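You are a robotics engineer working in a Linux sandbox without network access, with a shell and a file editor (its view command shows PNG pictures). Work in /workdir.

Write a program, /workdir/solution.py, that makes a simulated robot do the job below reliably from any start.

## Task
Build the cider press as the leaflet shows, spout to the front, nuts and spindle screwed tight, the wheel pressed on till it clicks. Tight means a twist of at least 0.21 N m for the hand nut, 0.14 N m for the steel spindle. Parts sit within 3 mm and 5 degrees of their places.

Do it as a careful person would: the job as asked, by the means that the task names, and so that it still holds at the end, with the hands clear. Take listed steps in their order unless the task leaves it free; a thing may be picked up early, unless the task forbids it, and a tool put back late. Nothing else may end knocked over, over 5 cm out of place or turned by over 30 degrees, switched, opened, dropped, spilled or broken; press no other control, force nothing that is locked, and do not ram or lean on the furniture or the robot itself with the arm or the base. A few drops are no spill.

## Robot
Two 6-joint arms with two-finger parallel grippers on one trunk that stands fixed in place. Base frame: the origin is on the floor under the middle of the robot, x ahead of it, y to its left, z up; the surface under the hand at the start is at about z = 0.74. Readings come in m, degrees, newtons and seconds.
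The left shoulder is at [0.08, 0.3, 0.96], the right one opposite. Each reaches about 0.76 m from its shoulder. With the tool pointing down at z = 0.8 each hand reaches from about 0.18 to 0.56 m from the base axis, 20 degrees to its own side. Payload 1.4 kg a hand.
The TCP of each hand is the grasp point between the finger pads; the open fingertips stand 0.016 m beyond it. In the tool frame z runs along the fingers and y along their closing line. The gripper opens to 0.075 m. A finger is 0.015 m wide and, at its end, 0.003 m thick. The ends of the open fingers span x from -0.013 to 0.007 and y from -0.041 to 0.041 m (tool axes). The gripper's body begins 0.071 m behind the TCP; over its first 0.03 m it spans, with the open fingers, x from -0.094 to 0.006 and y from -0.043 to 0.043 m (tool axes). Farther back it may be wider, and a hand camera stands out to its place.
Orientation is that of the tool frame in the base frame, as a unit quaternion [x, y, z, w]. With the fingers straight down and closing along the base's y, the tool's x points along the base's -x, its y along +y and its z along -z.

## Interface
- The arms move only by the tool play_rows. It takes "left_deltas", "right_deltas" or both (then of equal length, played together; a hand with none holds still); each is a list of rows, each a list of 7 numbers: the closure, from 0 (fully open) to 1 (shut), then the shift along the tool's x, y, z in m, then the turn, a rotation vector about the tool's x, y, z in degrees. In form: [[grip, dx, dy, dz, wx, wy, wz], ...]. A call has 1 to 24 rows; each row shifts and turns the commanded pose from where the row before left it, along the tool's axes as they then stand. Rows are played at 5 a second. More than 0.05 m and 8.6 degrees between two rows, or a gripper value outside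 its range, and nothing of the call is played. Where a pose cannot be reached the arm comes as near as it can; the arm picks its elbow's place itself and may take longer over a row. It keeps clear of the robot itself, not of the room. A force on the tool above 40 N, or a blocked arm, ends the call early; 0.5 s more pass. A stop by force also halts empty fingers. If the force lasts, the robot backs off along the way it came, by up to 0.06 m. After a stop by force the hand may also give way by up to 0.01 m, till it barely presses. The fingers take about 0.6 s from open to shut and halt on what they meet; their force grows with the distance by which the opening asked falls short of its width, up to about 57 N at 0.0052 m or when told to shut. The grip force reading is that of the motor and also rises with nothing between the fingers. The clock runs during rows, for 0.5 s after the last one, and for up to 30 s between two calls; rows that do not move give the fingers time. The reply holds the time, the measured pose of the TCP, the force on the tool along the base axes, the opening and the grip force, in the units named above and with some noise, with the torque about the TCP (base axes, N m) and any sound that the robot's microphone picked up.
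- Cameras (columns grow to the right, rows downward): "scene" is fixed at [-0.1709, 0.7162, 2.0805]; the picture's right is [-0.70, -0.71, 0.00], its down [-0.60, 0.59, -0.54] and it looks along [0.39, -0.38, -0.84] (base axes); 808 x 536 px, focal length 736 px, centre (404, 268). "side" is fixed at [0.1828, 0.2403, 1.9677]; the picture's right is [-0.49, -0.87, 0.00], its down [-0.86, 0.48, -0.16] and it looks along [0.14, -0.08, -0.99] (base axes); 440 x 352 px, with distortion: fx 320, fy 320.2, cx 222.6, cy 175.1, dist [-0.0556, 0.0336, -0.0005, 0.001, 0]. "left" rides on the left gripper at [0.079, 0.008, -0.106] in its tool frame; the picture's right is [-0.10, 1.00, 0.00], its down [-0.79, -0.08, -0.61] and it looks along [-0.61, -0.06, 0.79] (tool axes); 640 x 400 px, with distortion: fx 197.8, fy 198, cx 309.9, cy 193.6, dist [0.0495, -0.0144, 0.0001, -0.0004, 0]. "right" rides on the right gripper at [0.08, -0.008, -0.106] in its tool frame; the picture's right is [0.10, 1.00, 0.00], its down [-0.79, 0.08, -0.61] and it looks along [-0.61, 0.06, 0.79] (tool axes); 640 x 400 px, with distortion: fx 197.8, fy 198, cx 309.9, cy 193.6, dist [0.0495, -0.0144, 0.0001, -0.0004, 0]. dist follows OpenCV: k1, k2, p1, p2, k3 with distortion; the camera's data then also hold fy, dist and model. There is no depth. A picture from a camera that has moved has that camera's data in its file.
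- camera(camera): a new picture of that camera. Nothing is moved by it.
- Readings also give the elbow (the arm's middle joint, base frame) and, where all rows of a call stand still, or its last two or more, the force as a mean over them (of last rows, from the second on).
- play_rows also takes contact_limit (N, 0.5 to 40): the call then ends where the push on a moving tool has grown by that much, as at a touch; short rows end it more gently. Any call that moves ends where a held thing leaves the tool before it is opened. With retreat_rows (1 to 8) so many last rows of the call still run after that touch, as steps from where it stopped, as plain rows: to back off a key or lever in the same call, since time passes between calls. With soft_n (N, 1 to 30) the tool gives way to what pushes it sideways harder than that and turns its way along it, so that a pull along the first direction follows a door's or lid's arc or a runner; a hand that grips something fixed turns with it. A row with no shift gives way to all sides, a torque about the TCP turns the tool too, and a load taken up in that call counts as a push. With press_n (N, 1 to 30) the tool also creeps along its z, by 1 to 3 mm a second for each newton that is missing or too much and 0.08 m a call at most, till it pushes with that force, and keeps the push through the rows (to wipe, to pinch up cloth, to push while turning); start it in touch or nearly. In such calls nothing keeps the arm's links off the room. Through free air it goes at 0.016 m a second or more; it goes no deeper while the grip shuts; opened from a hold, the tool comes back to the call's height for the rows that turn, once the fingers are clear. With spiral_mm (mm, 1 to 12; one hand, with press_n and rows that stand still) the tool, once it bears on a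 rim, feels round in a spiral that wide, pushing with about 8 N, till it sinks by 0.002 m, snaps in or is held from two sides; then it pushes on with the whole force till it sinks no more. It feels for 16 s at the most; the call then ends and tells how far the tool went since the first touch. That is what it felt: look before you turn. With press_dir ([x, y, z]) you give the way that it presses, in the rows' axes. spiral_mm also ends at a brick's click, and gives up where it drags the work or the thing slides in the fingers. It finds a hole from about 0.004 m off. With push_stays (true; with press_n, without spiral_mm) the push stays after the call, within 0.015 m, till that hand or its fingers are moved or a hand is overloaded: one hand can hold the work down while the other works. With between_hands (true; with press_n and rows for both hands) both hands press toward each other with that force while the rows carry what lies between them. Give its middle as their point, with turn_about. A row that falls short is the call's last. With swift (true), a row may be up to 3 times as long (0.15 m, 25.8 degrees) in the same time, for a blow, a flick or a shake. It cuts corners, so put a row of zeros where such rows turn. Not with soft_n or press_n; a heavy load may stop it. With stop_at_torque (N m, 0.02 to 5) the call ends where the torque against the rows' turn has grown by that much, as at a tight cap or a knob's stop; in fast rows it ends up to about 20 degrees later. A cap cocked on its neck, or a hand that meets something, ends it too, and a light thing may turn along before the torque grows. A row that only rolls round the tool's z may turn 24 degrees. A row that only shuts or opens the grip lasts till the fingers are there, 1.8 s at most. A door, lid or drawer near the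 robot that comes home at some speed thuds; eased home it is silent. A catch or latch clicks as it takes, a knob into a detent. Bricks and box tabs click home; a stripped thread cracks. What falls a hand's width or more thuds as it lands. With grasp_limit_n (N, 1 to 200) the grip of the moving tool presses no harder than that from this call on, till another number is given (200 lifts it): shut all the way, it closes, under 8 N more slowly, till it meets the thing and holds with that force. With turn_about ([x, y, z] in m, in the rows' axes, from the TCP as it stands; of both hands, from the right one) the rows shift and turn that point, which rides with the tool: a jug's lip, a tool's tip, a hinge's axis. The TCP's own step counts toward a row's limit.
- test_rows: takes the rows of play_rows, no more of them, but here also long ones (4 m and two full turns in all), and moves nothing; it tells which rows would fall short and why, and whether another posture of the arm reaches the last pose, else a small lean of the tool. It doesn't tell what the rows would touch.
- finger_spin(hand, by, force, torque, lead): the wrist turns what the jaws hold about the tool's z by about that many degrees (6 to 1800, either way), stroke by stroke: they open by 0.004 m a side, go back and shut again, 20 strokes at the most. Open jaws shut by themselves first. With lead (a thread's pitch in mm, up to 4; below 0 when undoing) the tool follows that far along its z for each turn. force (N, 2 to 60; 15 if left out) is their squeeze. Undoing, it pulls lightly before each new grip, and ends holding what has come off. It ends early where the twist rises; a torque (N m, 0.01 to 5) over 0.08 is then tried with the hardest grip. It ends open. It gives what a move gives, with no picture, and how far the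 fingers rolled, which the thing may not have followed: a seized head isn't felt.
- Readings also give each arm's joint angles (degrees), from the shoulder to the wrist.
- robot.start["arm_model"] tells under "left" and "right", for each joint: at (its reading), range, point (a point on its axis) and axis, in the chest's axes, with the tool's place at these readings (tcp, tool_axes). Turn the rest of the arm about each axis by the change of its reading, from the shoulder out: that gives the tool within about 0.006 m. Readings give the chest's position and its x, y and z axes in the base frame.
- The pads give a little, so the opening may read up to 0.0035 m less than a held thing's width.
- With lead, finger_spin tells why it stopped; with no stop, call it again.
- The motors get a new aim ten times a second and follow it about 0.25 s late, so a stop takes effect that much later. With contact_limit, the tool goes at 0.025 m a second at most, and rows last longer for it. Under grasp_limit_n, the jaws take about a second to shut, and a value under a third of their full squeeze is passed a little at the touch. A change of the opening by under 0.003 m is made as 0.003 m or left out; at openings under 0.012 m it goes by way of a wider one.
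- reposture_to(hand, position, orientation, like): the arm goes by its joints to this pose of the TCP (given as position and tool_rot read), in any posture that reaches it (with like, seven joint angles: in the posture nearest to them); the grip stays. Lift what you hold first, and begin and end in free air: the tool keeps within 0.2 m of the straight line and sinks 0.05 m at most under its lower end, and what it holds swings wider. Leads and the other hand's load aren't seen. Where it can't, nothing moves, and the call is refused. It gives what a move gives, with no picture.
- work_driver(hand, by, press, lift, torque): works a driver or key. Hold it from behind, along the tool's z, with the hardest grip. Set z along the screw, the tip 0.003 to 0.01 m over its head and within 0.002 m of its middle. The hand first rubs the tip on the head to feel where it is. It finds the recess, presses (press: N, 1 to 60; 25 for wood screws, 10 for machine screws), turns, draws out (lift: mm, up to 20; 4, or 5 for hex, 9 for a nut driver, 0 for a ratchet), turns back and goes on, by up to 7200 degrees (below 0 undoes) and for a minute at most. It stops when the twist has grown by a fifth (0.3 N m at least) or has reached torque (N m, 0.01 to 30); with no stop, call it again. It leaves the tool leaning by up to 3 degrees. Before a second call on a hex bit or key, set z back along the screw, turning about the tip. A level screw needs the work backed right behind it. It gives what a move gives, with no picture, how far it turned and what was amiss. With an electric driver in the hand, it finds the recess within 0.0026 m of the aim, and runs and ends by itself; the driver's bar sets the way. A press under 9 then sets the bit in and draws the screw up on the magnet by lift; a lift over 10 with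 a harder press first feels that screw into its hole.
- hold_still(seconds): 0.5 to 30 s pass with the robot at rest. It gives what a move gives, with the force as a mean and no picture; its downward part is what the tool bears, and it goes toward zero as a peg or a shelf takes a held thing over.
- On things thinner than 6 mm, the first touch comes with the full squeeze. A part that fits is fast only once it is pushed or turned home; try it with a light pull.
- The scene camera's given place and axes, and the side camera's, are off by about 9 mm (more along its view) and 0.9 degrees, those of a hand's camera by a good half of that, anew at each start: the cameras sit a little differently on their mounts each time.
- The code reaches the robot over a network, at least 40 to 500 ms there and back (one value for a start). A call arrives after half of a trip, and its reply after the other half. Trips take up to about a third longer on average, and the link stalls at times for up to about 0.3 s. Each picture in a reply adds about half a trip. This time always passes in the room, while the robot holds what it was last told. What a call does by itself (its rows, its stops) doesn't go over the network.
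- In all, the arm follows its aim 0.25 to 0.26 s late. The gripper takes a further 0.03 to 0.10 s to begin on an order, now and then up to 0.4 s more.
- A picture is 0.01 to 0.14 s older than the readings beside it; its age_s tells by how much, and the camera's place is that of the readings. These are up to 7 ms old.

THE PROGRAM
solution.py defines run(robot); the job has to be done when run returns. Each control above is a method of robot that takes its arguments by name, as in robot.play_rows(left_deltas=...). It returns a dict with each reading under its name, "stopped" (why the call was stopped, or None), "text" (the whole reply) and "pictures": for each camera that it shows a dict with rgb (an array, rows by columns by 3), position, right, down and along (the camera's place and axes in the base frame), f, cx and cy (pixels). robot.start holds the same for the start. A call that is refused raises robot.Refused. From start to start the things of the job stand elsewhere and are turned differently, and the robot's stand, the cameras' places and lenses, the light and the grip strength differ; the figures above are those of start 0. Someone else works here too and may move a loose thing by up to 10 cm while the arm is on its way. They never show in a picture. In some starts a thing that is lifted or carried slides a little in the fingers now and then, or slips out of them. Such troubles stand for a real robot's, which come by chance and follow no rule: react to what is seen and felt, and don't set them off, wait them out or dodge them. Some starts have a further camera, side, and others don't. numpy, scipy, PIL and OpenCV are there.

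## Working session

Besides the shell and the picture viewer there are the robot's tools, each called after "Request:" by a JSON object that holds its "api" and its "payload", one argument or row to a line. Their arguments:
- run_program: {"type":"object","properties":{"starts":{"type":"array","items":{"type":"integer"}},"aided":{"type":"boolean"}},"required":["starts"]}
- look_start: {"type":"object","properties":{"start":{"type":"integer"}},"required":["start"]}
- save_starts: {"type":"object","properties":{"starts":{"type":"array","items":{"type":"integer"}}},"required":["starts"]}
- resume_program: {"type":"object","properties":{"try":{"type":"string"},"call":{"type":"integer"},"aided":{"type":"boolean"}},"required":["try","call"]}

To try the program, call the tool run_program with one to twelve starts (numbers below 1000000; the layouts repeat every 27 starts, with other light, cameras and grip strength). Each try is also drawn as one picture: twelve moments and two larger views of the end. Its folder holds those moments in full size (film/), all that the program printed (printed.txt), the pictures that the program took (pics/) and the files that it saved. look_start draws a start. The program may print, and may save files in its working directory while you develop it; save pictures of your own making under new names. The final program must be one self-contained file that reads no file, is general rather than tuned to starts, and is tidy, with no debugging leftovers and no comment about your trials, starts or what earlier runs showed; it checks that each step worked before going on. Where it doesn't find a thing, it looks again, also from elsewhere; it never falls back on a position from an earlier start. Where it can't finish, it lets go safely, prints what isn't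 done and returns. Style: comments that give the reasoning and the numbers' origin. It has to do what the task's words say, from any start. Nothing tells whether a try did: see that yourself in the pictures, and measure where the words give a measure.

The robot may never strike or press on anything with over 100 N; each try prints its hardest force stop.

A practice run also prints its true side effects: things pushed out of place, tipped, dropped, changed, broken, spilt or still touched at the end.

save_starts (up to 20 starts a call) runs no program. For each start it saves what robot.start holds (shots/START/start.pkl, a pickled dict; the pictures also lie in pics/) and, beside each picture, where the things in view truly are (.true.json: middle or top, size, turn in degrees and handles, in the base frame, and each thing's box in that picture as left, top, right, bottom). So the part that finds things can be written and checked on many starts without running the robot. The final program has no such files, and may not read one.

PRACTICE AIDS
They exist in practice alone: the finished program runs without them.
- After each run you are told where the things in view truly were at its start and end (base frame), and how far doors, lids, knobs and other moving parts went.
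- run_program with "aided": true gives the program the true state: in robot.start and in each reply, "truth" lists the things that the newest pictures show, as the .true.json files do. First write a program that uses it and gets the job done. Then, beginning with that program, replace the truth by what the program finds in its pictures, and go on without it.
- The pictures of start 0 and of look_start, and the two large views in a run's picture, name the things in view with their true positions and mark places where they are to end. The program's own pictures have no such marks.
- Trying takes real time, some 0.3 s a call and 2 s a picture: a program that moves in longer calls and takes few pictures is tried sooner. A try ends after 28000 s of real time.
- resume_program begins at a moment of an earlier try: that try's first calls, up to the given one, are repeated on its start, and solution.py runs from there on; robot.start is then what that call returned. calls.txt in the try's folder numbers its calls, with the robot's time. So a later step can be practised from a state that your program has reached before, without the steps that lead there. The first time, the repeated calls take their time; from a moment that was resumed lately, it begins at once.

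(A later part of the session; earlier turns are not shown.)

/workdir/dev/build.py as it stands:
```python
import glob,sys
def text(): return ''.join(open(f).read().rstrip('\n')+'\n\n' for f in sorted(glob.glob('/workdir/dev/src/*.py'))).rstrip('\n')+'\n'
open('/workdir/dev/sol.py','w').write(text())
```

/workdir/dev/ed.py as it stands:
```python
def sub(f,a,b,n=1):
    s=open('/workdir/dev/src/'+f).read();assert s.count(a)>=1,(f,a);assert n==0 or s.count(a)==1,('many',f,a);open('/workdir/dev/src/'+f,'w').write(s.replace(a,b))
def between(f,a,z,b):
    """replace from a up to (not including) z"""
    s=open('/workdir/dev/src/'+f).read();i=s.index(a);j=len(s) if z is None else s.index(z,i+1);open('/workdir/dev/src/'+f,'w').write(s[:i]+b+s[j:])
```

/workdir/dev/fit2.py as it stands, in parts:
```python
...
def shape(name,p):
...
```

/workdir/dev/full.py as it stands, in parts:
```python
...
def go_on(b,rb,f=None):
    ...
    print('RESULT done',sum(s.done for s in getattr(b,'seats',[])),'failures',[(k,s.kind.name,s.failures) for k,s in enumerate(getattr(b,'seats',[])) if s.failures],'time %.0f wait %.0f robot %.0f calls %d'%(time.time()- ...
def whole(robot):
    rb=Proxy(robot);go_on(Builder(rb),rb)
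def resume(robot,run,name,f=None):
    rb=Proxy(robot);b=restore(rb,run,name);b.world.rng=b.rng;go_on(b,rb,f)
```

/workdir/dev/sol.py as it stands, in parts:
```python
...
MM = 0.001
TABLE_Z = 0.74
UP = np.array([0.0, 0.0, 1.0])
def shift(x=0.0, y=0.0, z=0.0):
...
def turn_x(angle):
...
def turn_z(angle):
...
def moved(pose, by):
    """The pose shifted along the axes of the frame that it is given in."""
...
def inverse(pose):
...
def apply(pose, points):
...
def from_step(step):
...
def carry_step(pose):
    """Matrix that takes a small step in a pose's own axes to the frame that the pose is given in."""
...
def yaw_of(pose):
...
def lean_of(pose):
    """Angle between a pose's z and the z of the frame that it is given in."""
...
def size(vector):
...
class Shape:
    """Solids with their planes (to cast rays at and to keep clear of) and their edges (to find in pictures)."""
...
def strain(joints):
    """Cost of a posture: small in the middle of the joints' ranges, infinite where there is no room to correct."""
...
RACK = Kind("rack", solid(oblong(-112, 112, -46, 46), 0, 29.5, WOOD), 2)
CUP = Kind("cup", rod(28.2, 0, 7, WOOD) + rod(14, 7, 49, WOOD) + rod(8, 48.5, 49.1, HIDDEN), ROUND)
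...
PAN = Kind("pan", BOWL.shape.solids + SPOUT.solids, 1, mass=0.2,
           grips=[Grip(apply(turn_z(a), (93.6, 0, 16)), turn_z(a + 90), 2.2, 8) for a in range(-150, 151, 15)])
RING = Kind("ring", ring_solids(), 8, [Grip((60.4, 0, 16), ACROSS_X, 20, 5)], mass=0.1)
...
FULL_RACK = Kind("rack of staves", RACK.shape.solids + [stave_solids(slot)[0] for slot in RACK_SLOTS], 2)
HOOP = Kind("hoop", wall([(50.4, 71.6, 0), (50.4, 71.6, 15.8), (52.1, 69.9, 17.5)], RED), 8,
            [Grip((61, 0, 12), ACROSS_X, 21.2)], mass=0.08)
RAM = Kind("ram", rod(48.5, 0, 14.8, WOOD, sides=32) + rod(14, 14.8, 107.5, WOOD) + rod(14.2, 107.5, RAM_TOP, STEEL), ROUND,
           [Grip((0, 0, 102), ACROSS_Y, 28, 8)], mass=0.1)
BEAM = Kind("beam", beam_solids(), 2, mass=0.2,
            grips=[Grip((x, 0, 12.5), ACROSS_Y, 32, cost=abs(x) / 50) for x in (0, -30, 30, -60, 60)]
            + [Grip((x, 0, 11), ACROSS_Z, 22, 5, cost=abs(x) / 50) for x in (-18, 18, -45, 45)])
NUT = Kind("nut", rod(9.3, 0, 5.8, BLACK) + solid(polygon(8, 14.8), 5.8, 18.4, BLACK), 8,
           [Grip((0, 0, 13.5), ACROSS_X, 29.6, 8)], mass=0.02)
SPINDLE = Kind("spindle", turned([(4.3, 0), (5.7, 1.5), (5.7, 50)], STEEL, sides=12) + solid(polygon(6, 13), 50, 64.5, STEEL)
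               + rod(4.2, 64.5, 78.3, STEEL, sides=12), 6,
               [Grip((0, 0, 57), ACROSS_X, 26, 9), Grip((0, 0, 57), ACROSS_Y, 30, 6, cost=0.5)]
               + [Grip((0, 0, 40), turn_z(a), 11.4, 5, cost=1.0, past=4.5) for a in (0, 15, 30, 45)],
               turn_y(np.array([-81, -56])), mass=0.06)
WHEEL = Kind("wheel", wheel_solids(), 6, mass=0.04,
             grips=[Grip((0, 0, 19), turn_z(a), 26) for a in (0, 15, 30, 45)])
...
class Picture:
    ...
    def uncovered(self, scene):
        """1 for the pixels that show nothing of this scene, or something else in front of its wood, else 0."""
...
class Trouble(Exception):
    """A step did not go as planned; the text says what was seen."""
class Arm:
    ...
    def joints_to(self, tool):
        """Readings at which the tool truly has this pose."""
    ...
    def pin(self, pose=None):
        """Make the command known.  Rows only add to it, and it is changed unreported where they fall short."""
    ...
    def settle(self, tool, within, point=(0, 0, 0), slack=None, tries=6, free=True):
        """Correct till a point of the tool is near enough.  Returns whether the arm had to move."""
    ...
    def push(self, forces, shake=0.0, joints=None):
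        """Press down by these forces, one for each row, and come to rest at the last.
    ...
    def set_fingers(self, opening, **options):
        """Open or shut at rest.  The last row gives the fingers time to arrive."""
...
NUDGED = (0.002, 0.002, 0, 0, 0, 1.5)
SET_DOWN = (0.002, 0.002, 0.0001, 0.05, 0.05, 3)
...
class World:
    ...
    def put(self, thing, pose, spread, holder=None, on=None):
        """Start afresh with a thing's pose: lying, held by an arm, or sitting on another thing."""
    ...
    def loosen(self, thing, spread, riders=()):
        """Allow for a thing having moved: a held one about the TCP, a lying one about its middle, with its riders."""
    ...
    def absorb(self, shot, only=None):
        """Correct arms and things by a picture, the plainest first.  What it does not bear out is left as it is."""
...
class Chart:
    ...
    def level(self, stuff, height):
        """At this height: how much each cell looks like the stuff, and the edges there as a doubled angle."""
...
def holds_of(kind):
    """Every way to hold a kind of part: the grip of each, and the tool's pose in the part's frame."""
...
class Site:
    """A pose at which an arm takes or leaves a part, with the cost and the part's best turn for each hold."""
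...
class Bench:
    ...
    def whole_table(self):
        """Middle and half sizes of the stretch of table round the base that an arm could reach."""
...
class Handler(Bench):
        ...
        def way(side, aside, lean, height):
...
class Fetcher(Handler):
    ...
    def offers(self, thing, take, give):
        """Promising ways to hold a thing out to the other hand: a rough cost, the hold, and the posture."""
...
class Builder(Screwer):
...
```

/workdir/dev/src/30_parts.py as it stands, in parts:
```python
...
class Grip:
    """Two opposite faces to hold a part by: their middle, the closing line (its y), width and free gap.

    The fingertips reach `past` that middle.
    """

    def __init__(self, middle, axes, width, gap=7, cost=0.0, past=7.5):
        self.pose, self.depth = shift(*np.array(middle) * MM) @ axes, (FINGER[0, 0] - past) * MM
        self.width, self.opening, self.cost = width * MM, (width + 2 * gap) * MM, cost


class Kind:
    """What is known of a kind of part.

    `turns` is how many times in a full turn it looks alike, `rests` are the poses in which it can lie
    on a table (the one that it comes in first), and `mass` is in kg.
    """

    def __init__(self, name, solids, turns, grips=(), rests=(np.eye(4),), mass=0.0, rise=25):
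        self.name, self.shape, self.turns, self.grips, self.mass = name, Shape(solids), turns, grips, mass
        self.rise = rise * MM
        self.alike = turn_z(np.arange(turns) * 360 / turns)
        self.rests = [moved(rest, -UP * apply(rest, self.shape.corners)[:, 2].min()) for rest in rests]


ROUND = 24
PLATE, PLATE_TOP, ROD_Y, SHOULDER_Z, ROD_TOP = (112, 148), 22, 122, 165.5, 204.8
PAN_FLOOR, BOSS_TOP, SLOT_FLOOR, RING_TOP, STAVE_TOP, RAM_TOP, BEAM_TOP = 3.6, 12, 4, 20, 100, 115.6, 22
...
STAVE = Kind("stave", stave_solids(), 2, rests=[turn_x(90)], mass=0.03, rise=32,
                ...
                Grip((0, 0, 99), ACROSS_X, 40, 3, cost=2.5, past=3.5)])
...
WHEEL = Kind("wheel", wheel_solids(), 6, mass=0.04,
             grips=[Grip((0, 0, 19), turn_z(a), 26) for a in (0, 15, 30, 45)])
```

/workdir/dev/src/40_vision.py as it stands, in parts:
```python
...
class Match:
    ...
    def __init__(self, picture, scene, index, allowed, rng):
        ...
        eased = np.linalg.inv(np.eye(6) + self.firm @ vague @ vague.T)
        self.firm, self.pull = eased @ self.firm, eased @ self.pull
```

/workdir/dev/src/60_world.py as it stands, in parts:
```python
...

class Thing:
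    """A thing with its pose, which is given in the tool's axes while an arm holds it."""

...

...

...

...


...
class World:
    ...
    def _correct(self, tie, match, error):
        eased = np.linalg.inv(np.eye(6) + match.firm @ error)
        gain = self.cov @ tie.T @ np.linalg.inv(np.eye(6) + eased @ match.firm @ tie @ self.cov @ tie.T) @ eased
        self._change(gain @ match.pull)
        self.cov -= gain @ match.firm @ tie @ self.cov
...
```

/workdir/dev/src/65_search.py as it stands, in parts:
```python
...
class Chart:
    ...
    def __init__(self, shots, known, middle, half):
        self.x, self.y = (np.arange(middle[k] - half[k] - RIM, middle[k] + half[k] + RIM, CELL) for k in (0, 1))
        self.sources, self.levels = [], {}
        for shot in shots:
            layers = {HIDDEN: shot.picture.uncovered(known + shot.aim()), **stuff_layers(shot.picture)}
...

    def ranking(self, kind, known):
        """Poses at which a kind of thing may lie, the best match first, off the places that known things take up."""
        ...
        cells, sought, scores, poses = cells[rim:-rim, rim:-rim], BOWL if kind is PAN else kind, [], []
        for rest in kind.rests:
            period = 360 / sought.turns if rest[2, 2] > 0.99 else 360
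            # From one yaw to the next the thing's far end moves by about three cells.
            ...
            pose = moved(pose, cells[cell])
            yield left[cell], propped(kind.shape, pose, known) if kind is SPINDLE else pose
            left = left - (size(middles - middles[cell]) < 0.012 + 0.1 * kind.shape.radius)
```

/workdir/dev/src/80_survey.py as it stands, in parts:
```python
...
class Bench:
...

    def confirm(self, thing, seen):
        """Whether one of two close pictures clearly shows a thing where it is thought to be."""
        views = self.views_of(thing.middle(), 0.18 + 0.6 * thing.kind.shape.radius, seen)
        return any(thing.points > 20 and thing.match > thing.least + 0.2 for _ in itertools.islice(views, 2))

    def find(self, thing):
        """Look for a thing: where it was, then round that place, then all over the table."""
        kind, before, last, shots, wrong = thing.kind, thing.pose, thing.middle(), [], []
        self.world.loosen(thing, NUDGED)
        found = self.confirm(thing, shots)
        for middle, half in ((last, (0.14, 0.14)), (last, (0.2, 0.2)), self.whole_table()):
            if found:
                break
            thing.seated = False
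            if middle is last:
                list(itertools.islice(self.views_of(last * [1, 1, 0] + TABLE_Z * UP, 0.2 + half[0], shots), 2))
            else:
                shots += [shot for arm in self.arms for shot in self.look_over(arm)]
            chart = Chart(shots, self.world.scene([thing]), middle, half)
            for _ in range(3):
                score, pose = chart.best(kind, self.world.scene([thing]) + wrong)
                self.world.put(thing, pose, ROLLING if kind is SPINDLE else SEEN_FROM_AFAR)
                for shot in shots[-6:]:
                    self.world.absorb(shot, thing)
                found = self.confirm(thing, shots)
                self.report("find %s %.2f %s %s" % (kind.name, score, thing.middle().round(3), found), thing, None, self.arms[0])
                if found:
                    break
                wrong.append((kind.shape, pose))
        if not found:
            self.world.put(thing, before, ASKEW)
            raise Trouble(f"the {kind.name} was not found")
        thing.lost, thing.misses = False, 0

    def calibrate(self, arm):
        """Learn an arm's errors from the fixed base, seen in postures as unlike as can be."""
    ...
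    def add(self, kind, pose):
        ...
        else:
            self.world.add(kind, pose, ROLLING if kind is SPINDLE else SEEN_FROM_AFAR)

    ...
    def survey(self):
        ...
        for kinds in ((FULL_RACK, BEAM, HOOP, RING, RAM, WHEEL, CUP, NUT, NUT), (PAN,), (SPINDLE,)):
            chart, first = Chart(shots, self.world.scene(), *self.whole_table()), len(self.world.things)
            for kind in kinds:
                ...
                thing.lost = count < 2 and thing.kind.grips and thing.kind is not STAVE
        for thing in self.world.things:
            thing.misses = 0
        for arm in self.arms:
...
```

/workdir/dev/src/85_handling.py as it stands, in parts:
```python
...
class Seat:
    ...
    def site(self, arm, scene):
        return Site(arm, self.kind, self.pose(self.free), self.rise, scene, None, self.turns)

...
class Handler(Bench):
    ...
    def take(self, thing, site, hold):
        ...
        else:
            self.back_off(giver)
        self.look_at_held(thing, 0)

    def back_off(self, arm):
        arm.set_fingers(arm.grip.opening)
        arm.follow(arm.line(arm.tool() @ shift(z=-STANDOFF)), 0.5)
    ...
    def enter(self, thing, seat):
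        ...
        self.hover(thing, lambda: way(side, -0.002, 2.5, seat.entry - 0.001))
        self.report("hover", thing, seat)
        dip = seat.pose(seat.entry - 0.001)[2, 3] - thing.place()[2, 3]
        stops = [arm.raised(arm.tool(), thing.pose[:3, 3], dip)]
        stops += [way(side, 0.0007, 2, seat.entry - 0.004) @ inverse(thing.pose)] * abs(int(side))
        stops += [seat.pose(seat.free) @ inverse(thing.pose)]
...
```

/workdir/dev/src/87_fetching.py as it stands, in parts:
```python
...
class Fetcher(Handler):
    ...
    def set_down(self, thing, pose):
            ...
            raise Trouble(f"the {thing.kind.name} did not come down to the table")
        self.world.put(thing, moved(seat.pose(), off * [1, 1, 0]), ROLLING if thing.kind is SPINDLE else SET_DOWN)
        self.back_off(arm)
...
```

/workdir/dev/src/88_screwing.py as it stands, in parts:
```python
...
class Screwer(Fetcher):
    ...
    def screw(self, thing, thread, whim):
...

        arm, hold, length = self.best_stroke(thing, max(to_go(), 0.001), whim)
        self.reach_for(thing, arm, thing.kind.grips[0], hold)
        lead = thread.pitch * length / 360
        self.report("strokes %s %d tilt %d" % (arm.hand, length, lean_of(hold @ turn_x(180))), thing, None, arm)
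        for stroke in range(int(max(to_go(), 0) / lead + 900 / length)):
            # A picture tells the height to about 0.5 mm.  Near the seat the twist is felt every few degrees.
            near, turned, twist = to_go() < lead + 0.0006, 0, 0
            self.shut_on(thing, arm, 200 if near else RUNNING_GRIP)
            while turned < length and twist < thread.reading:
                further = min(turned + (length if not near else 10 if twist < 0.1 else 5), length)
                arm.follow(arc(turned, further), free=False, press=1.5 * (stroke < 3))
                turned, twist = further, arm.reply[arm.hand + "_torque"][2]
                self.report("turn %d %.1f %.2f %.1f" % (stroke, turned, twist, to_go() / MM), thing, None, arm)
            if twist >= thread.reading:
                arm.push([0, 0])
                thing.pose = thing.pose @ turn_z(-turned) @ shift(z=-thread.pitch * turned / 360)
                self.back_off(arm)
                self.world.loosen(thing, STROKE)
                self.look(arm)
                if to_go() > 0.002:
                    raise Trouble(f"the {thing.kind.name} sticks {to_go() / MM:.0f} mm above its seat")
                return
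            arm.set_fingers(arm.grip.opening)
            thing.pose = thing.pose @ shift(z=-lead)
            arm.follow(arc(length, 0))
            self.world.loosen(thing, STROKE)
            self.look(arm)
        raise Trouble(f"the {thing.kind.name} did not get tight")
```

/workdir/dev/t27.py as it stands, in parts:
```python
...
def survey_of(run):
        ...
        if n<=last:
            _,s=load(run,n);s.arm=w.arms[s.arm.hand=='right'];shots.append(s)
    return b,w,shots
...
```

```bash
cd /workdir/dev; python - <<'E'
from ed import *
sub('65_search.py','''    def ranking(self, kind, known):''','''    def ranking(self, kind, rests, known):''')
sub('65_search.py','''        for rest in kind.rests:
''','''        for rest in rests:
''')
sub('65_search.py','yield left[cell], propped(','yield propped(')
sub('65_search.py','''        self.sources, self.levels = [], {}
''','''        self.shots, self.sources, self.levels = shots, [], {}
''')
sub('65_search.py','''            left = left - (size(middles - middles[cell]) < 0.012 + 0.1 * kind.shape.radius)
''','''            left = left - (size(middles - middles[cell]) < 0.012 + 0.1 * kind.shape.radius)

    def try_out(self, kind, pose, known, rng):
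        """Fit a guess to the edges in the nearest pictures: the share of its outline that they bear out, and the pose."""
        middle = apply(pose, kind.shape.middle)
        carry = carry_step(inverse(pose) @ shift(*middle)) * spread_of(pose)
        cov, error, borne, points = carry @ carry.T, 25 * FIT_ERROR, 0, 20
        shots = [shot for shot in self.shots if shot.picture.inside(shot.picture.pixels(apply(inverse(shot.picture.pose), middle)))]
        shots = sorted(shots, key=lambda shot: size(shot.picture.pose[:3, 3] - middle))[:6]
        for k, shot in enumerate(2 * shots):
            match = Match(shot.picture, [(kind.shape, pose)] + known + shot.aim(), 0, 1.5 * cov + error, rng)
            if match.share > 0.35:
                gain = match.gain(cov, np.eye(6), error)
                pose, cov = pose @ from_step(gain @ match.pull), cov - gain @ match.firm @ cov
            if k >= len(shots):
                borne, points = borne + match.share * match.points, points + match.points
        return borne / points, pose

    def likely(self, kind, rests, known, rng):
        """Where a kind of thing may lie: pairs of share and pose, the best first.  The chart alone is easily misled."""
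        guesses, least = [], 4 if len(rests) > 1 else 1
        for pose in itertools.islice(self.ranking(kind, rests, known), 20 if kind is SPINDLE else 8):
            guesses.append(self.try_out(kind, pose, known, rng))
            if len(guesses) >= least and max(share for share, _ in guesses) > 0.75:
                break
        return sorted(guesses, key=lambda guess: -guess[0])
''')
sub('40_vision.py','''        self.firm, self.pull = eased @ self.firm, eased @ self.pull
''','''        self.firm, self.pull = eased @ self.firm, eased @ self.pull

    def gain(self, cov, tie, error):
        """Kalman gain for `pull`, where `tie` turns the filter's numbers into the step and `error` is the picture's own."""
        eased = np.linalg.inv(np.eye(6) + self.firm @ error)
        return cov @ tie.T @ np.linalg.inv(np.eye(6) + eased @ self.firm @ tie @ cov @ tie.T) @ eased
''')
sub('60_world.py','''        eased = np.linalg.inv(np.eye(6) + match.firm @ error)
        gain = self.cov @ tie.T @ np.linalg.inv(np.eye(6) + eased @ match.firm @ tie @ self.cov @ tie.T) @ eased
''','''        gain = match.gain(self.cov, tie, error)
''')
sub('60_world.py','''class Thing:''','''def spread_of(pose):
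    """How far off a thing may be that was found at this pose.  One that does not stand upright may lean in any way."""
    return SEEN_FROM_AFAR if pose[2, 2] > 0.99 else ROLLING


class Thing:''')
E
python build.py; cat > t28.py <<'E'
from t27 import *
for run in sys.argv[1:]:
    b,w,shots=survey_of(run);old=list(w.things);w.things=w.things[:1];print(run,end=' ')
    for kinds in ((FULL_RACK, BEAM, HOOP, RING, RAM, WHEEL, CUP, NUT, NUT), (PAN,), (SPINDLE,)):
        ch=Chart(shots,w.scene(),*b.whole_table())
        for kind in kinds:
            t=time.time();G=ch.likely(kind,kind.rests,w.scene(),b.rng);sh,pose=G[0];b.add(kind,pose)
            o=min((x for x in old if x.kind is (RACK if kind is FULL_RACK else kind)),key=lambda x:size((x.pose-pose)[:3,3]))
            print('%s %.2f%s d%.0f %.0fs;'%(kind.name[:4],sh,'/%.2f(%d)'%(G[1][0],len(G)) if len(G)>1 else '',size((o.pose-pose)[:3,3])*1e3,time.time()-t),end=' ')
    print()
E
(OMP_NUM_THREADS=1 python t28.py 035_start{15,1,2} > ../tmp/a1.txt 2>&1 & OMP_NUM_THREADS=1 python t28.py 035_start{7,9,13} > ../tmp/a2.txt 2>&1; wait); cat ../tmp/a1.txt ../tmp/a2.txt
```

```text
035_start15 rack 0.93 d0 2s; beam 0.89 d0 2s; hoop 0.97 d1 0s; ring 0.19/0.18(8) d254 4s; ram 0.93 d0 0s; whee 0.93 d1 1s; cup 0.93 d1 1s; nut 0.85 d0 0s; nut 0.85 d0 0s; pan 0.81/0.39(7) d0 10s; spin 0.73/0.70(20) d63 4s; 
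035_start1 rack 0.90 d0 2s; beam 0.88 d0 2s; hoop 0.96 d1 0s; ring 0.09/0.08(8) d849 2s; ram 0.89 d1 0s; whee 0.93 d1 1s; cup 0.90 d1 0s; nut 0.12/0.00(8) d622 0s; nut 0.22/0.00(8) d606 0s; pan 0.83/0.41(8) d1 10s; spin 0.64/0.64(20) d863 4s; 
035_start2 rack 0.90 d1 2s; beam 0.90 d0 2s; hoop 0.97 d0 0s; ring 0.18/0.14(8) d258 3s; ram 0.91 d0 0s; whee 0.94 d0 1s; cup 0.86 d0 0s; nut 0.81 d3 0s; nut 0.79 d3 0s; pan 0.42/0.40(8) d227 10s; spin 0.75/0.58(4) d9 2s; 
035_start7 rack 0.93 d0 2s; beam 0.92 d0 2s; hoop 0.97 d1 0s; ring 0.93/0.25(2) d0 2s; ram 0.95 d1 1s; whee 0.94 d0 1s; cup 0.92 d1 0s; nut 0.88/0.60(5) d1 1s; nut 0.63/0.62(8) d1 1s; pan 0.88 d0 3s; spin 0.56/0.55(20) d37 4s; 
035_start9 rack 0.89 d1 2s; beam 0.88 d0 2s; hoop 0.93 d1 0s; ring 0.87/0.20(3) d1 2s; ram 0.86 d1 0s; whee 0.92 d0 1s; cup 0.85 d1 0s; nut 0.57/0.50(8) d380 1s; nut 0.57/0.50(8) d268 1s; pan 0.82 d0 2s; spin 0.75/0.74(20) d0 4s; 
035_start13 rack 0.84 d1 2s; beam 0.91 d0 2s; hoop 0.94 d0 0s; ring 0.07/0.06(8) d1145 2s; ram 0.90 d1 0s; whee 0.93 d0 1s; cup 0.90 d0 0s; nut 0.19/0.15(8) d736 0s; nut 0.12/0.12(8) d679 0s; pan 0.68/0.38(8) d0 10s; spin 0.59/0.57(20) d801 4s; 
```

```bash
cd /workdir/dev; cat > t29.py <<'E'
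from t27 import *
b,w,shots=survey_of(sys.argv[1]);old=list(w.things);w.things=w.things[:1]
ch=Chart(shots,w.scene(),*b.whole_table())
print([(x.kind.name,x.middle().round(2)) for x in old if x.kind is not STAVE])
for k in (RING,NUT): print([p[:2,3].round(2) for p in itertools.islice(ch.ranking(k,k.rests,w.scene()),8)])
ims=[np.clip(ch.level(BLACK,h)[0][::-1,::-1],0,1)*255 for h in (0.0,.02)]
s=shots[3];m=s.picture.uncovered(w.scene()+s.aim());im=(np.clip(s.picture.rgb[...,::-1]*160,0,255)*(.3+.7*m[...,None]))
a=np.vstack(ims);a=np.dstack([a]*3);a=cv2.resize(a,None,fx=400/len(a),fy=400/len(a))
cv2.imwrite('/workdir/tmp/a.png',np.hstack([a,im]))
E
python t29.py 035_start1
```

```text
[('base', array([0.49, 0.15, 0.84])), ('rack', array([ 0.31, -0.14,  0.75])), ('beam', array([0.28, 0.17, 0.75])), ('hoop', array([ 0.61, -0.13,  0.75])), ('ring', array([0.61, 0.41, 0.75])), ('ram', array([ 0.59, -0.37,  0.8 ])), ('wheel', array([0.43, 0.68, 0.75])), ('cup', array([ 0.36, -0.33,  0.76])), ('nut', array([0.33, 0.32, 0.75])), ('nut', array([0.28, 0.61, 0.75])), ('pan', array([0.38, 0.47, 0.75])), ('spindle', array([ 0.42, -0.43,  0.75]))]
[array([ 0.2 , -0.49]), array([ 0.2 , -0.46]), array([ 0.2 , -0.44]), array([ 0.2 , -0.42]), array([ 0.2, -0.4]), array([ 0.2 , -0.38]), array([ 0.2 , -0.36]), array([ 0.2 , -0.34])]
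[array([ 0.2 , -0.49]), array([ 0.2 , -0.47]), array([ 0.2 , -0.46]), array([ 0.2 , -0.44]), array([ 0.2 , -0.43]), array([ 0.2 , -0.41]), array([ 0.2, -0.4]), array([ 0.2 , -0.38])][ WARN:0@2.000] global loadsave.cpp:1063 imwrite_ Unsupported depth image for selected encoder is fallbacked to CV_8U.
```

View /workdir/tmp/a.png

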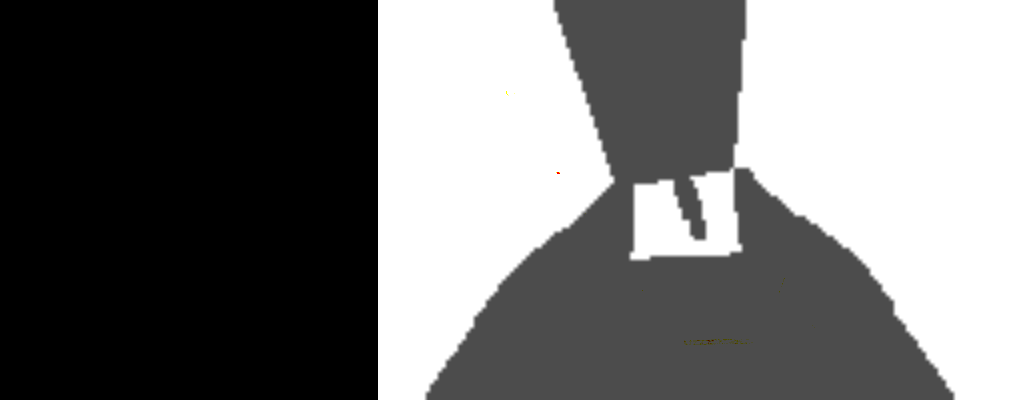

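```bash
cd /workdir/dev; sed -i 's/shots.append(s)$/shots.append(s);s.picture.balance(w.scene()+s.aim())/' t27.py
(OMP_NUM_THREADS=1 python t28.py 035_start{15,1,2} > ../tmp/a1.txt 2>&1 & OMP_NUM_THREADS=1 python t28.py 035_start{7,9,13} > ../tmp/a2.txt 2>&1; wait); cat ../tmp/a1.txt ../tmp/a2.txt
```

```text
035_start15 rack 0.93 d0 2s; beam 0.91 d0 2s; hoop 0.97 d0 0s; ring 0.97 d0 1s; ram 0.94 d0 0s; whee 0.93 d1 1s; cup 0.92 d0 0s; nut 0.93 d0 0s; nut 0.82 d0 0s; pan 0.84 d0 3s; spin 0.64/0.59(20) d62 5s; 
035_start1 rack 0.89 d0 2s; beam 0.89 d0 2s; hoop 0.97 d1 0s; ring 0.90 d0 1s; ram 0.92 d1 0s; whee 0.93 d0 1s; cup 0.89 d1 0s; nut 0.85 d1 0s; nut 0.92 d1 0s; pan 0.81 d1 3s; spin 0.75/0.65(20) d1 5s; 
035_start2 rack 0.89 d1 2s; beam 0.91 d0 2s; hoop 0.96 d0 0s; ring 0.93 d1 1s; ram 0.91 d0 0s; whee 0.95 d0 1s; cup 0.82 d0 0s; nut 0.86 d1 0s; nut 0.91 d3 0s; pan 0.88 d0 2s; spin 0.72/0.63(20) d0 4s; 
035_start7 rack 0.93 d0 2s; beam 0.93 d0 2s; hoop 0.97 d1 0s; ring 0.96 d0 1s; ram 0.96 d1 0s; whee 0.93 d0 1s; cup 0.91 d1 0s; nut 0.82 d1 0s; nut 0.81 d0 0s; pan 0.87 d0 2s; spin 0.77/0.43(5) d44 3s; 
035_start9 rack 0.90 d1 2s; beam 0.91 d0 2s; hoop 0.94 d1 0s; ring 0.93 d1 1s; ram 0.90 d1 0s; whee 0.92 d0 1s; cup 0.86 d1 0s; nut 0.89 d0 0s; nut 0.88 d1 0s; pan 0.81 d0 3s; spin 0.75/0.61(4) d0 3s; 
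035_start13 rack 0.82 d1 2s; beam 0.93 d0 2s; hoop 0.94 d0 0s; ring 0.95 d0 1s; ram 0.95 d1 1s; whee 0.93 d0 1s; cup 0.89 d0 0s; nut 0.89 d1 0s; nut 0.92 d1 0s; pan 0.66/0.66(8) d1 11s; spin 0.76/0.42(4) d0 2s; 
```

```bash
cd /workdir/dev; cat > t29.py <<'E'
from t27 import *
rows=[]
for run in sys.argv[1:]:
    b,w,shots=survey_of(run);w.things=[x for x in w.things if x.kind is not SPINDLE]
    ch=Chart(shots,w.scene(),*b.whole_table());G=ch.likely(SPINDLE,SPINDLE.rests,w.scene(),b.rng);b.add(SPINDLE,G[0][1]);sp=w.things[-1]
    for s in shots: w.absorb(s)
    print([(round(g[0],2),(apply(g[1],SPINDLE.shape.middle)*1e3).round()) for g in G[:3]])
    best=sorted([s for s in shots if s.picture.inside(s.picture.pixels(apply(inverse(s.picture.pose),sp.middle())))],key=lambda s:size(s.picture.pose[:3,3]-sp.middle()))[:4];ims=[]
    for s in best:
        s.aim();u=s.picture.pixels(apply(inverse(s.picture.pose),sp.middle()));u=np.clip(u,[40,40],[600,360])
        ims.append(draw(w,s,4,(int(u[0])-40,int(u[1])-40,int(u[0])+40,int(u[1])+40)))
    rows.append(np.hstack(ims))
cv2.imwrite('/workdir/tmp/a.png',np.vstack(rows))
E
python t29.py 035_start15 035_start7
```

```text
[(np.float64(0.68), array([ 432., -102.,  766.])), (np.float64(0.59), array([667., 393., 746.])), (np.float64(0.56), array([666., 356., 746.]))]
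[(np.float64(0.8), array([ 511., -413.,  751.])), (np.float64(0.46), array([702., 446., 765.])), (np.float64(0.42), array([ 501., -413.,  753.]))]
```

View /workdir/tmp/a.png

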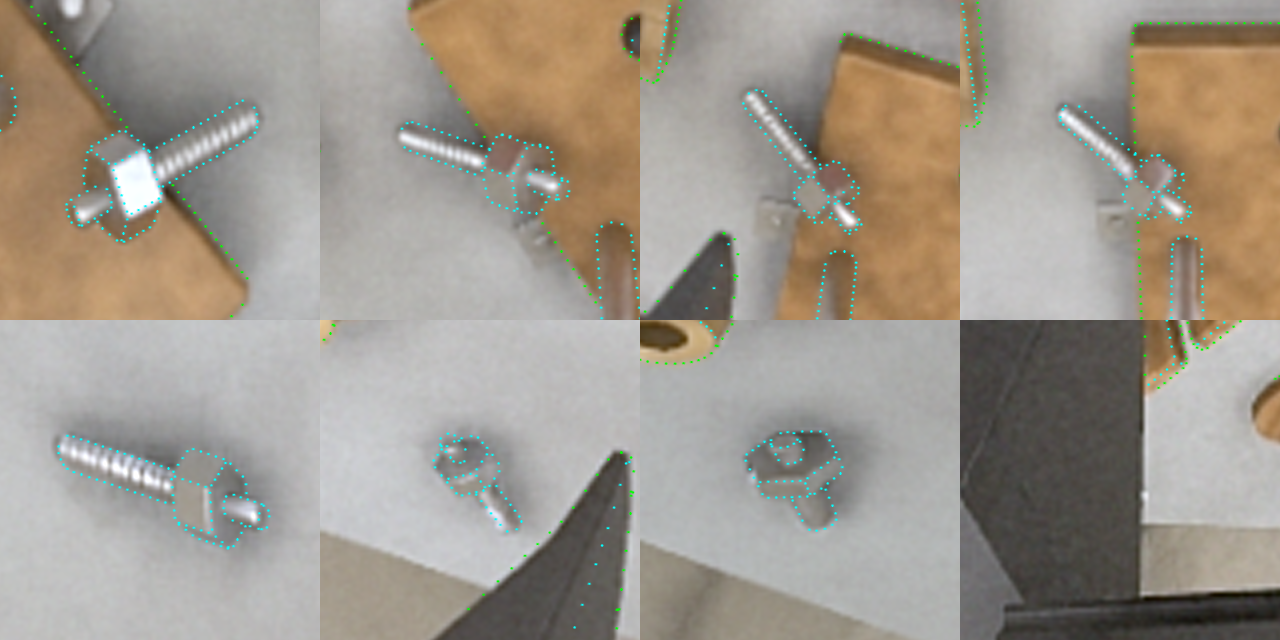

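```bash
cd /workdir/dev; python - <<'E'
from ed import *
between('80_survey.py','    def confirm','    def calibrate','''    def confirm(self, thing, seen):
        """Whether close pictures show a thing where it is thought to be: one of them plainly, or two fairly."""
        margin = -0.1
        for _ in itertools.islice(self.views_of(thing.middle(), 0.18 + 0.6 * thing.kind.shape.radius, seen), 3):
            margin += min(thing.points / 30, 1) * (thing.match - thing.least - 0.15)
            if not -0.3 < margin < 0.05:
                break
        return margin >= 0.05

    def find(self, thing):
        """Look for a thing: where it was, then round that place, then all over the table."""
        kind, before, last, shots = thing.kind, thing.pose, thing.middle(), []
        self.world.loosen(thing, NUDGED)
        found = self.confirm(thing, shots)
        for middle, half in ((last, (0.14, 0.14)), (last, (0.2, 0.2)), self.whole_table()):
            if found:
                break
            thing.seated = False
            self.world.put(thing, before, ASKEW)
            if middle is last:
                list(itertools.islice(self.views_of(last * [1, 1, 0] + TABLE_Z * UP, 0.2 + half[0], shots), 2))
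            else:
                shots += [shot for arm in self.arms for shot in self.look_over(arm)]
            known = self.world.scene([thing])
            for share, pose in Chart(shots, known, middle, half).likely(kind, kind.rests + kind.falls, known, self.rng)[:2]:
                if not found and share > thing.least:
                    self.world.put(thing, pose, spread_of(pose))
                    found = self.confirm(thing, shots)
                self.report("find %s %.2f %s tilt %.0f %s" % (kind.name, share, thing.middle().round(3), lean_of(pose), found), thing, None, self.arms[0])
        if not found:
            self.world.put(thing, before, ASKEW)
            raise Trouble(f"the {kind.name} was not found")
        thing.lost, thing.misses = False, 0

''')
sub('80_survey.py','self.world.add(kind, pose, ROLLING if kind is SPINDLE else SEEN_FROM_AFAR)','self.world.add(kind, pose, spread_of(pose))')
between('80_survey.py','            chart, first = Chart','        for thing in self.world.things:\n            thing.misses = 0','''            chart = Chart(shots, self.world.scene(), *self.whole_table())
            for kind in kinds:
                share, pose = chart.likely(kind, kind.rests, self.world.scene(), self.rng)[0]
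                self.add(kind, pose)
                # True finds have shares of about 0.7 to 0.95, false ones up to 0.6.
                self.world.things[-1].lost = share < 0.7 and kind not in (FULL_RACK, CUP)
                self.report("%s %.2f" % (kind.name, share), None, None, self.arms[0])
            for shot in shots:
                self.world.absorb(shot)
''')
between('30_parts.py','class Kind:','ROUND = 24','''class Kind:
    """What is known of a kind of part.

    `turns` is how many times in a full turn it looks alike.  `rests` are the poses in which it lies on
    the table at first, the usual one foremost, and `falls` those in which it may land.  `mass` is in kg.
    """

    def __init__(self, name, solids, turns, grips=(), rests=(np.eye(4),), falls=(), mass=0.0, rise=25):
        self.name, self.shape, self.turns, self.grips, self.mass = name, Shape(solids), turns, grips, mass
        self.rise = rise * MM
        self.alike = turn_z(np.arange(turns) * 360 / turns)
        self.rests, self.falls = ([moved(pose, -UP * apply(pose, self.shape.corners)[:, 2].min()) for pose in poses]
                                  for poses in (rests, falls))


''')
sub('87_fetching.py','ROLLING if thing.kind is SPINDLE else SET_DOWN','SET_DOWN if lean_of(pose) < 5 else ROLLING')

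between('88_screwing.py','        arm, hold, length = self.best_stroke',None,'''        arm, hold, length = self.best_stroke(thing, max(to_go(), 0.001), whim)
        self.reach_for(thing, arm, thing.kind.grips[0], hold)
        lead, first = thread.pitch * length / 360, thing.pose
        self.report("strokes %s %d tilt %d" % (arm.hand, length, lean_of(hold @ turn_x(180))), thing, None, arm)
        for stroke in range(int(max(to_go(), 0) / lead + 900 / length)):
            # A picture tells the height to about 0.5 mm.  Near the seat the twist is felt every few degrees.
            near, turned, twist = to_go() < lead + 0.0006, 0, 0
            # The part lags the hand a little.  Every stroke ends at the same place, so that this does not add up.
            end = length + yaw_of(inverse(first) @ thing.pose)
            self.shut_on(thing, arm, 200 if near else RUNNING_GRIP)
            while turned < end and twist < thread.reading:
                further = min(turned + (end if not near else 10 if twist < 0.1 else 5), end)
                arm.follow(arc(turned, further), free=False, press=1.5 * (stroke < 3))
                turned, twist = further, arm.reply[arm.hand + "_torque"][2]
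                self.report("turn %d %.1f %.2f %.1f" % (stroke, turned, twist, to_go() / MM), thing, None, arm)
            if twist >= thread.reading:
                arm.push([0, 0])
                thing.pose = thing.pose @ turn_z(-turned) @ shift(z=-thread.pitch * turned / 360)
                self.back_off(arm)
                self.world.loosen(thing, STROKE)
                self.look(arm)
                if to_go() > 0.002:
                    raise Trouble(f"the {thing.kind.name} sticks {to_go() / MM:.0f} mm above its seat")
                return
            arm.set_fingers(arm.grip.opening)
            thing.pose = thing.pose @ turn_z(length - end) @ shift(z=-lead)
            arm.follow(arc(length, 0))
            arm.pin()
            self.world.loosen(thing, STROKE)
            self.look(arm)
            arm.settle(thing.pose @ hold, 0.0015, tries=2)
        raise Trouble(f"the {thing.kind.name} did not get tight")
''')
sub('85_handling.py','''            self.back_off(giver)
        self.look_at_held(thing, 0)
''','''            self.back_off(giver)
        # A stave's foot is hard to tell from the rack behind it.
        if kind is not STAVE:
            self.look_at_held(thing, 0)
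''')
sub('85_handling.py','''        self.report("hover", thing, seat)
''','''        self.report("hover", thing, seat)
        if not np.isfinite(strain(arm.joints_to(seat.pose(seat.free) @ inverse(thing.pose)))):
            raise Trouble(f"the {thing.kind.name} cannot be brought to its place as it is held")
''')
E
python build.py; python - <<'E'
s=open('/workdir/dev/full.py').read()
s=s.replace('''def whole(robot):
    rb=Proxy(robot);go_on(Builder(rb),rb)''','''def logged(do):
    """all prints go to log.txt; only troubles and the result are printed"""
    import resource
    with open('log.txt','w',buffering=1) as f,contextlib.redirect_stdout(f): do()
    L=open('log.txt').read().splitlines();out=[]
    for l in L:
        if l.startswith(('While','!!','RESULT','BUILT','Given')) or 'Error' in l:
            l=l.replace('While fitting the ','').replace('stopped None','').replace('play_rows ','')[:110]
            if not out or out[-1]!=l: out.append(l)
    print(' | '.join(out[:5]+['...']+out[-3:] if len(out)>9 else out),'rss',resource.getrusage(0).ru_maxrss//1024)
def whole(robot):
    rb=Proxy(robot);logged(lambda:go_on(Builder(rb),rb))''').replace("b.world.rng=b.rng;go_on(b,rb,f)","b.world.rng=b.rng;logged(lambda:go_on(b,rb,f))")
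open('/workdir/dev/full.py','w').write(s)
E
grep -n "rise = 0.002" src/*.py; (OMP_NUM_THREADS=1 python t15.py hanxw 8 10 14 5 > ../tmp/a1.txt 2>&1 & OMP_NUM_THREADS=1 python t15.py hanxw 4 16 23 2 > ../tmp/a2.txt 2>&1; wait); cat ../tmp/a1.txt ../tmp/a2.txt | sed 's/dstave://g; s/ [0-9]s;  /;/g'
```

```text
src/87_fetching.py:161:        rise = 0.002 if seat.has(thing) else thing.kind.rise

 8 [0.65 0.05]   dhoop:inf hook:tilt:40:cost:5.2 dhoop:12.0 by_table:inf R0 tilt48; dram:1.8 R0 tilt69; dnut:2.9 R0 tilt48 screwr90/75; dnut:1.2 L0 tilt45 screwl90/66; dspindle:6.0 R4 tilt102 screwl60/69; dwheel:5.0 L2 tilt51 wound[-22  65  54  69   4   5] 2s;
 10 [ 0.64 -0.  ]   dhoop:2.2 R0 tilt45; dram:1.6 R0 tilt63; dnut:1.4 R0 tilt45 screwr90/66; dnut:1.5 L0 tilt45 screwl90/69; dspindle:4.4 R1 tilt57 screwr60/69; dwheel:inf by_table:inf by_hand:inf !!the wheel is out of reach 14s;
 14 [0.65 0.05]   dhoop:12.2 by_table:inf R0 tilt48; dram:1.8 R0 tilt69; dnut:4.0 R0 tilt48 screwr90/75; dnut:1.2 L0 tilt45 screwl90/66; dspindle:inf by_table:5.5 R1 dspindle:1.7 R1 tilt72 screwl60/69; dwheel:5.0 L2 tilt51 wound[-22  65  54  69   4   5] 1s;
 5 [0.59 0.  ]   dhoop:1.1 R0 tilt39; dram:1.2 R0 tilt54; dnut:1.0 R0 tilt45 screwr90/57; dnut:0.9 L0 tilt42 screwl90/57; dspindle:3.0 R1 tilt51 screwl60/60; dwheel:1.9 L2 tilt48 wound[-29  60  61  68   0   1] 2s;
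rss 133

 4 [0.59 0.05]   dhoop:1.6 R0 tilt45; dram:1.4 R0 tilt60; dnut:1.1 R0 tilt45 screwr90/63; dnut:0.8 L0 tilt42 screwl90/51; dspindle:1.7 R1 tilt66 screwl60/57; dwheel:1.2 L2 tilt48 wound[-24  52  73  63   3   4] 2s;
 16 [0.59 0.05]   dhoop:1.3 R0 tilt45; dram:1.4 R0 tilt60; dnut:1.2 R0 tilt45 screwr90/63; dnut:0.8 L0 tilt42 screwl90/51; dspindle:1.6 R1 tilt78 screwl60/57; dwheel:1.2 L2 tilt48 wound[-24  52  73  63   3   4] 2s;
 23 [0.59 0.  ]   dhoop:1.1 R0 tilt45; dram:1.3 R0 tilt54; dnut:0.9 R0 tilt45 screwr90/57; dnut:0.9 L0 tilt42 screwl90/57; dspindle:2.3 R1 tilt93 screwl60/81; dwheel:1.9 L2 tilt48 wound[-29  60  61  68   0   1] 2s;
 2 [0.6 0.1]   dhoop:3.4 R0 tilt48; dram:1.7 R0 tilt66; dnut:2.2 L0 tilt48 screwr90/75; dnut:0.8 L0 tilt39 screwl90/54; dspindle:1.6 R1 tilt75 screwl60/54; dwheel:1.0 L2 tilt48 wound[-22  47  81  60  -3  -4] 2s;
rss 130
```

```bash
cd /workdir/dev; python - <<'E'
from ed import *
sub('30_parts.py','''    The fingertips reach `past` that middle.
    """

    def __init__(self, middle, axes, width, gap=7, cost=0.0, past=7.5):
''','''    The fingertips reach `past` that middle.  A grip `in_passing` only serves to hand the part on.
    """

    def __init__(self, middle, axes, width, gap=7, cost=0.0, past=7.5, in_passing=False):
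''')
sub('30_parts.py','''self.width, self.opening, self.cost = width * MM, (width + 2 * gap) * MM, cost''','''self.width, self.opening, self.cost, self.in_passing = width * MM, (width + 2 * gap) * MM, cost, in_passing''')
sub('30_parts.py','''grips=[Grip((0, 0, 19), turn_z(a), 26) for a in (0, 15, 30, 45)])''','''grips=[Grip((0, 0, 19), turn_z(a), 26) for a in (0, 15, 30, 45)]
             + [Grip(apply(turn_z(30), (39.5, 0, 7)), turn_z(120), 9, 4, cost=1, past=4, in_passing=True)])''')
sub('85_handling.py','''        return Site(arm, self.kind, self.pose(self.free), self.rise, scene, None, self.turns)''','''        firm = np.array([not grip.in_passing for grip in holds_of(self.kind)[0]])
        return Site(arm, self.kind, self.pose(self.free), self.rise, scene, firm, self.turns)''')
E
python build.py; python t15.py w 10 8| sed 's/dstave://g; s/ [0-9]s;  /;/g'; cat > ../solution.py <<'E'
import sys; sys.path.insert(0,'/workdir/dev')
from full import *
def run(robot): whole(robot)
E
```

```text
 10 [ 0.64 -0.  ]   dwheel:inf by_table:inf by_hand:5.9 L4 R1 tilt84 wound[ 26  55 104  14  -4   0] 17s;
 8 [0.65 0.05]   dwheel:5.0 L2 tilt51 wound[-22  65  54  69   4   5] 1s;
rss 146
```

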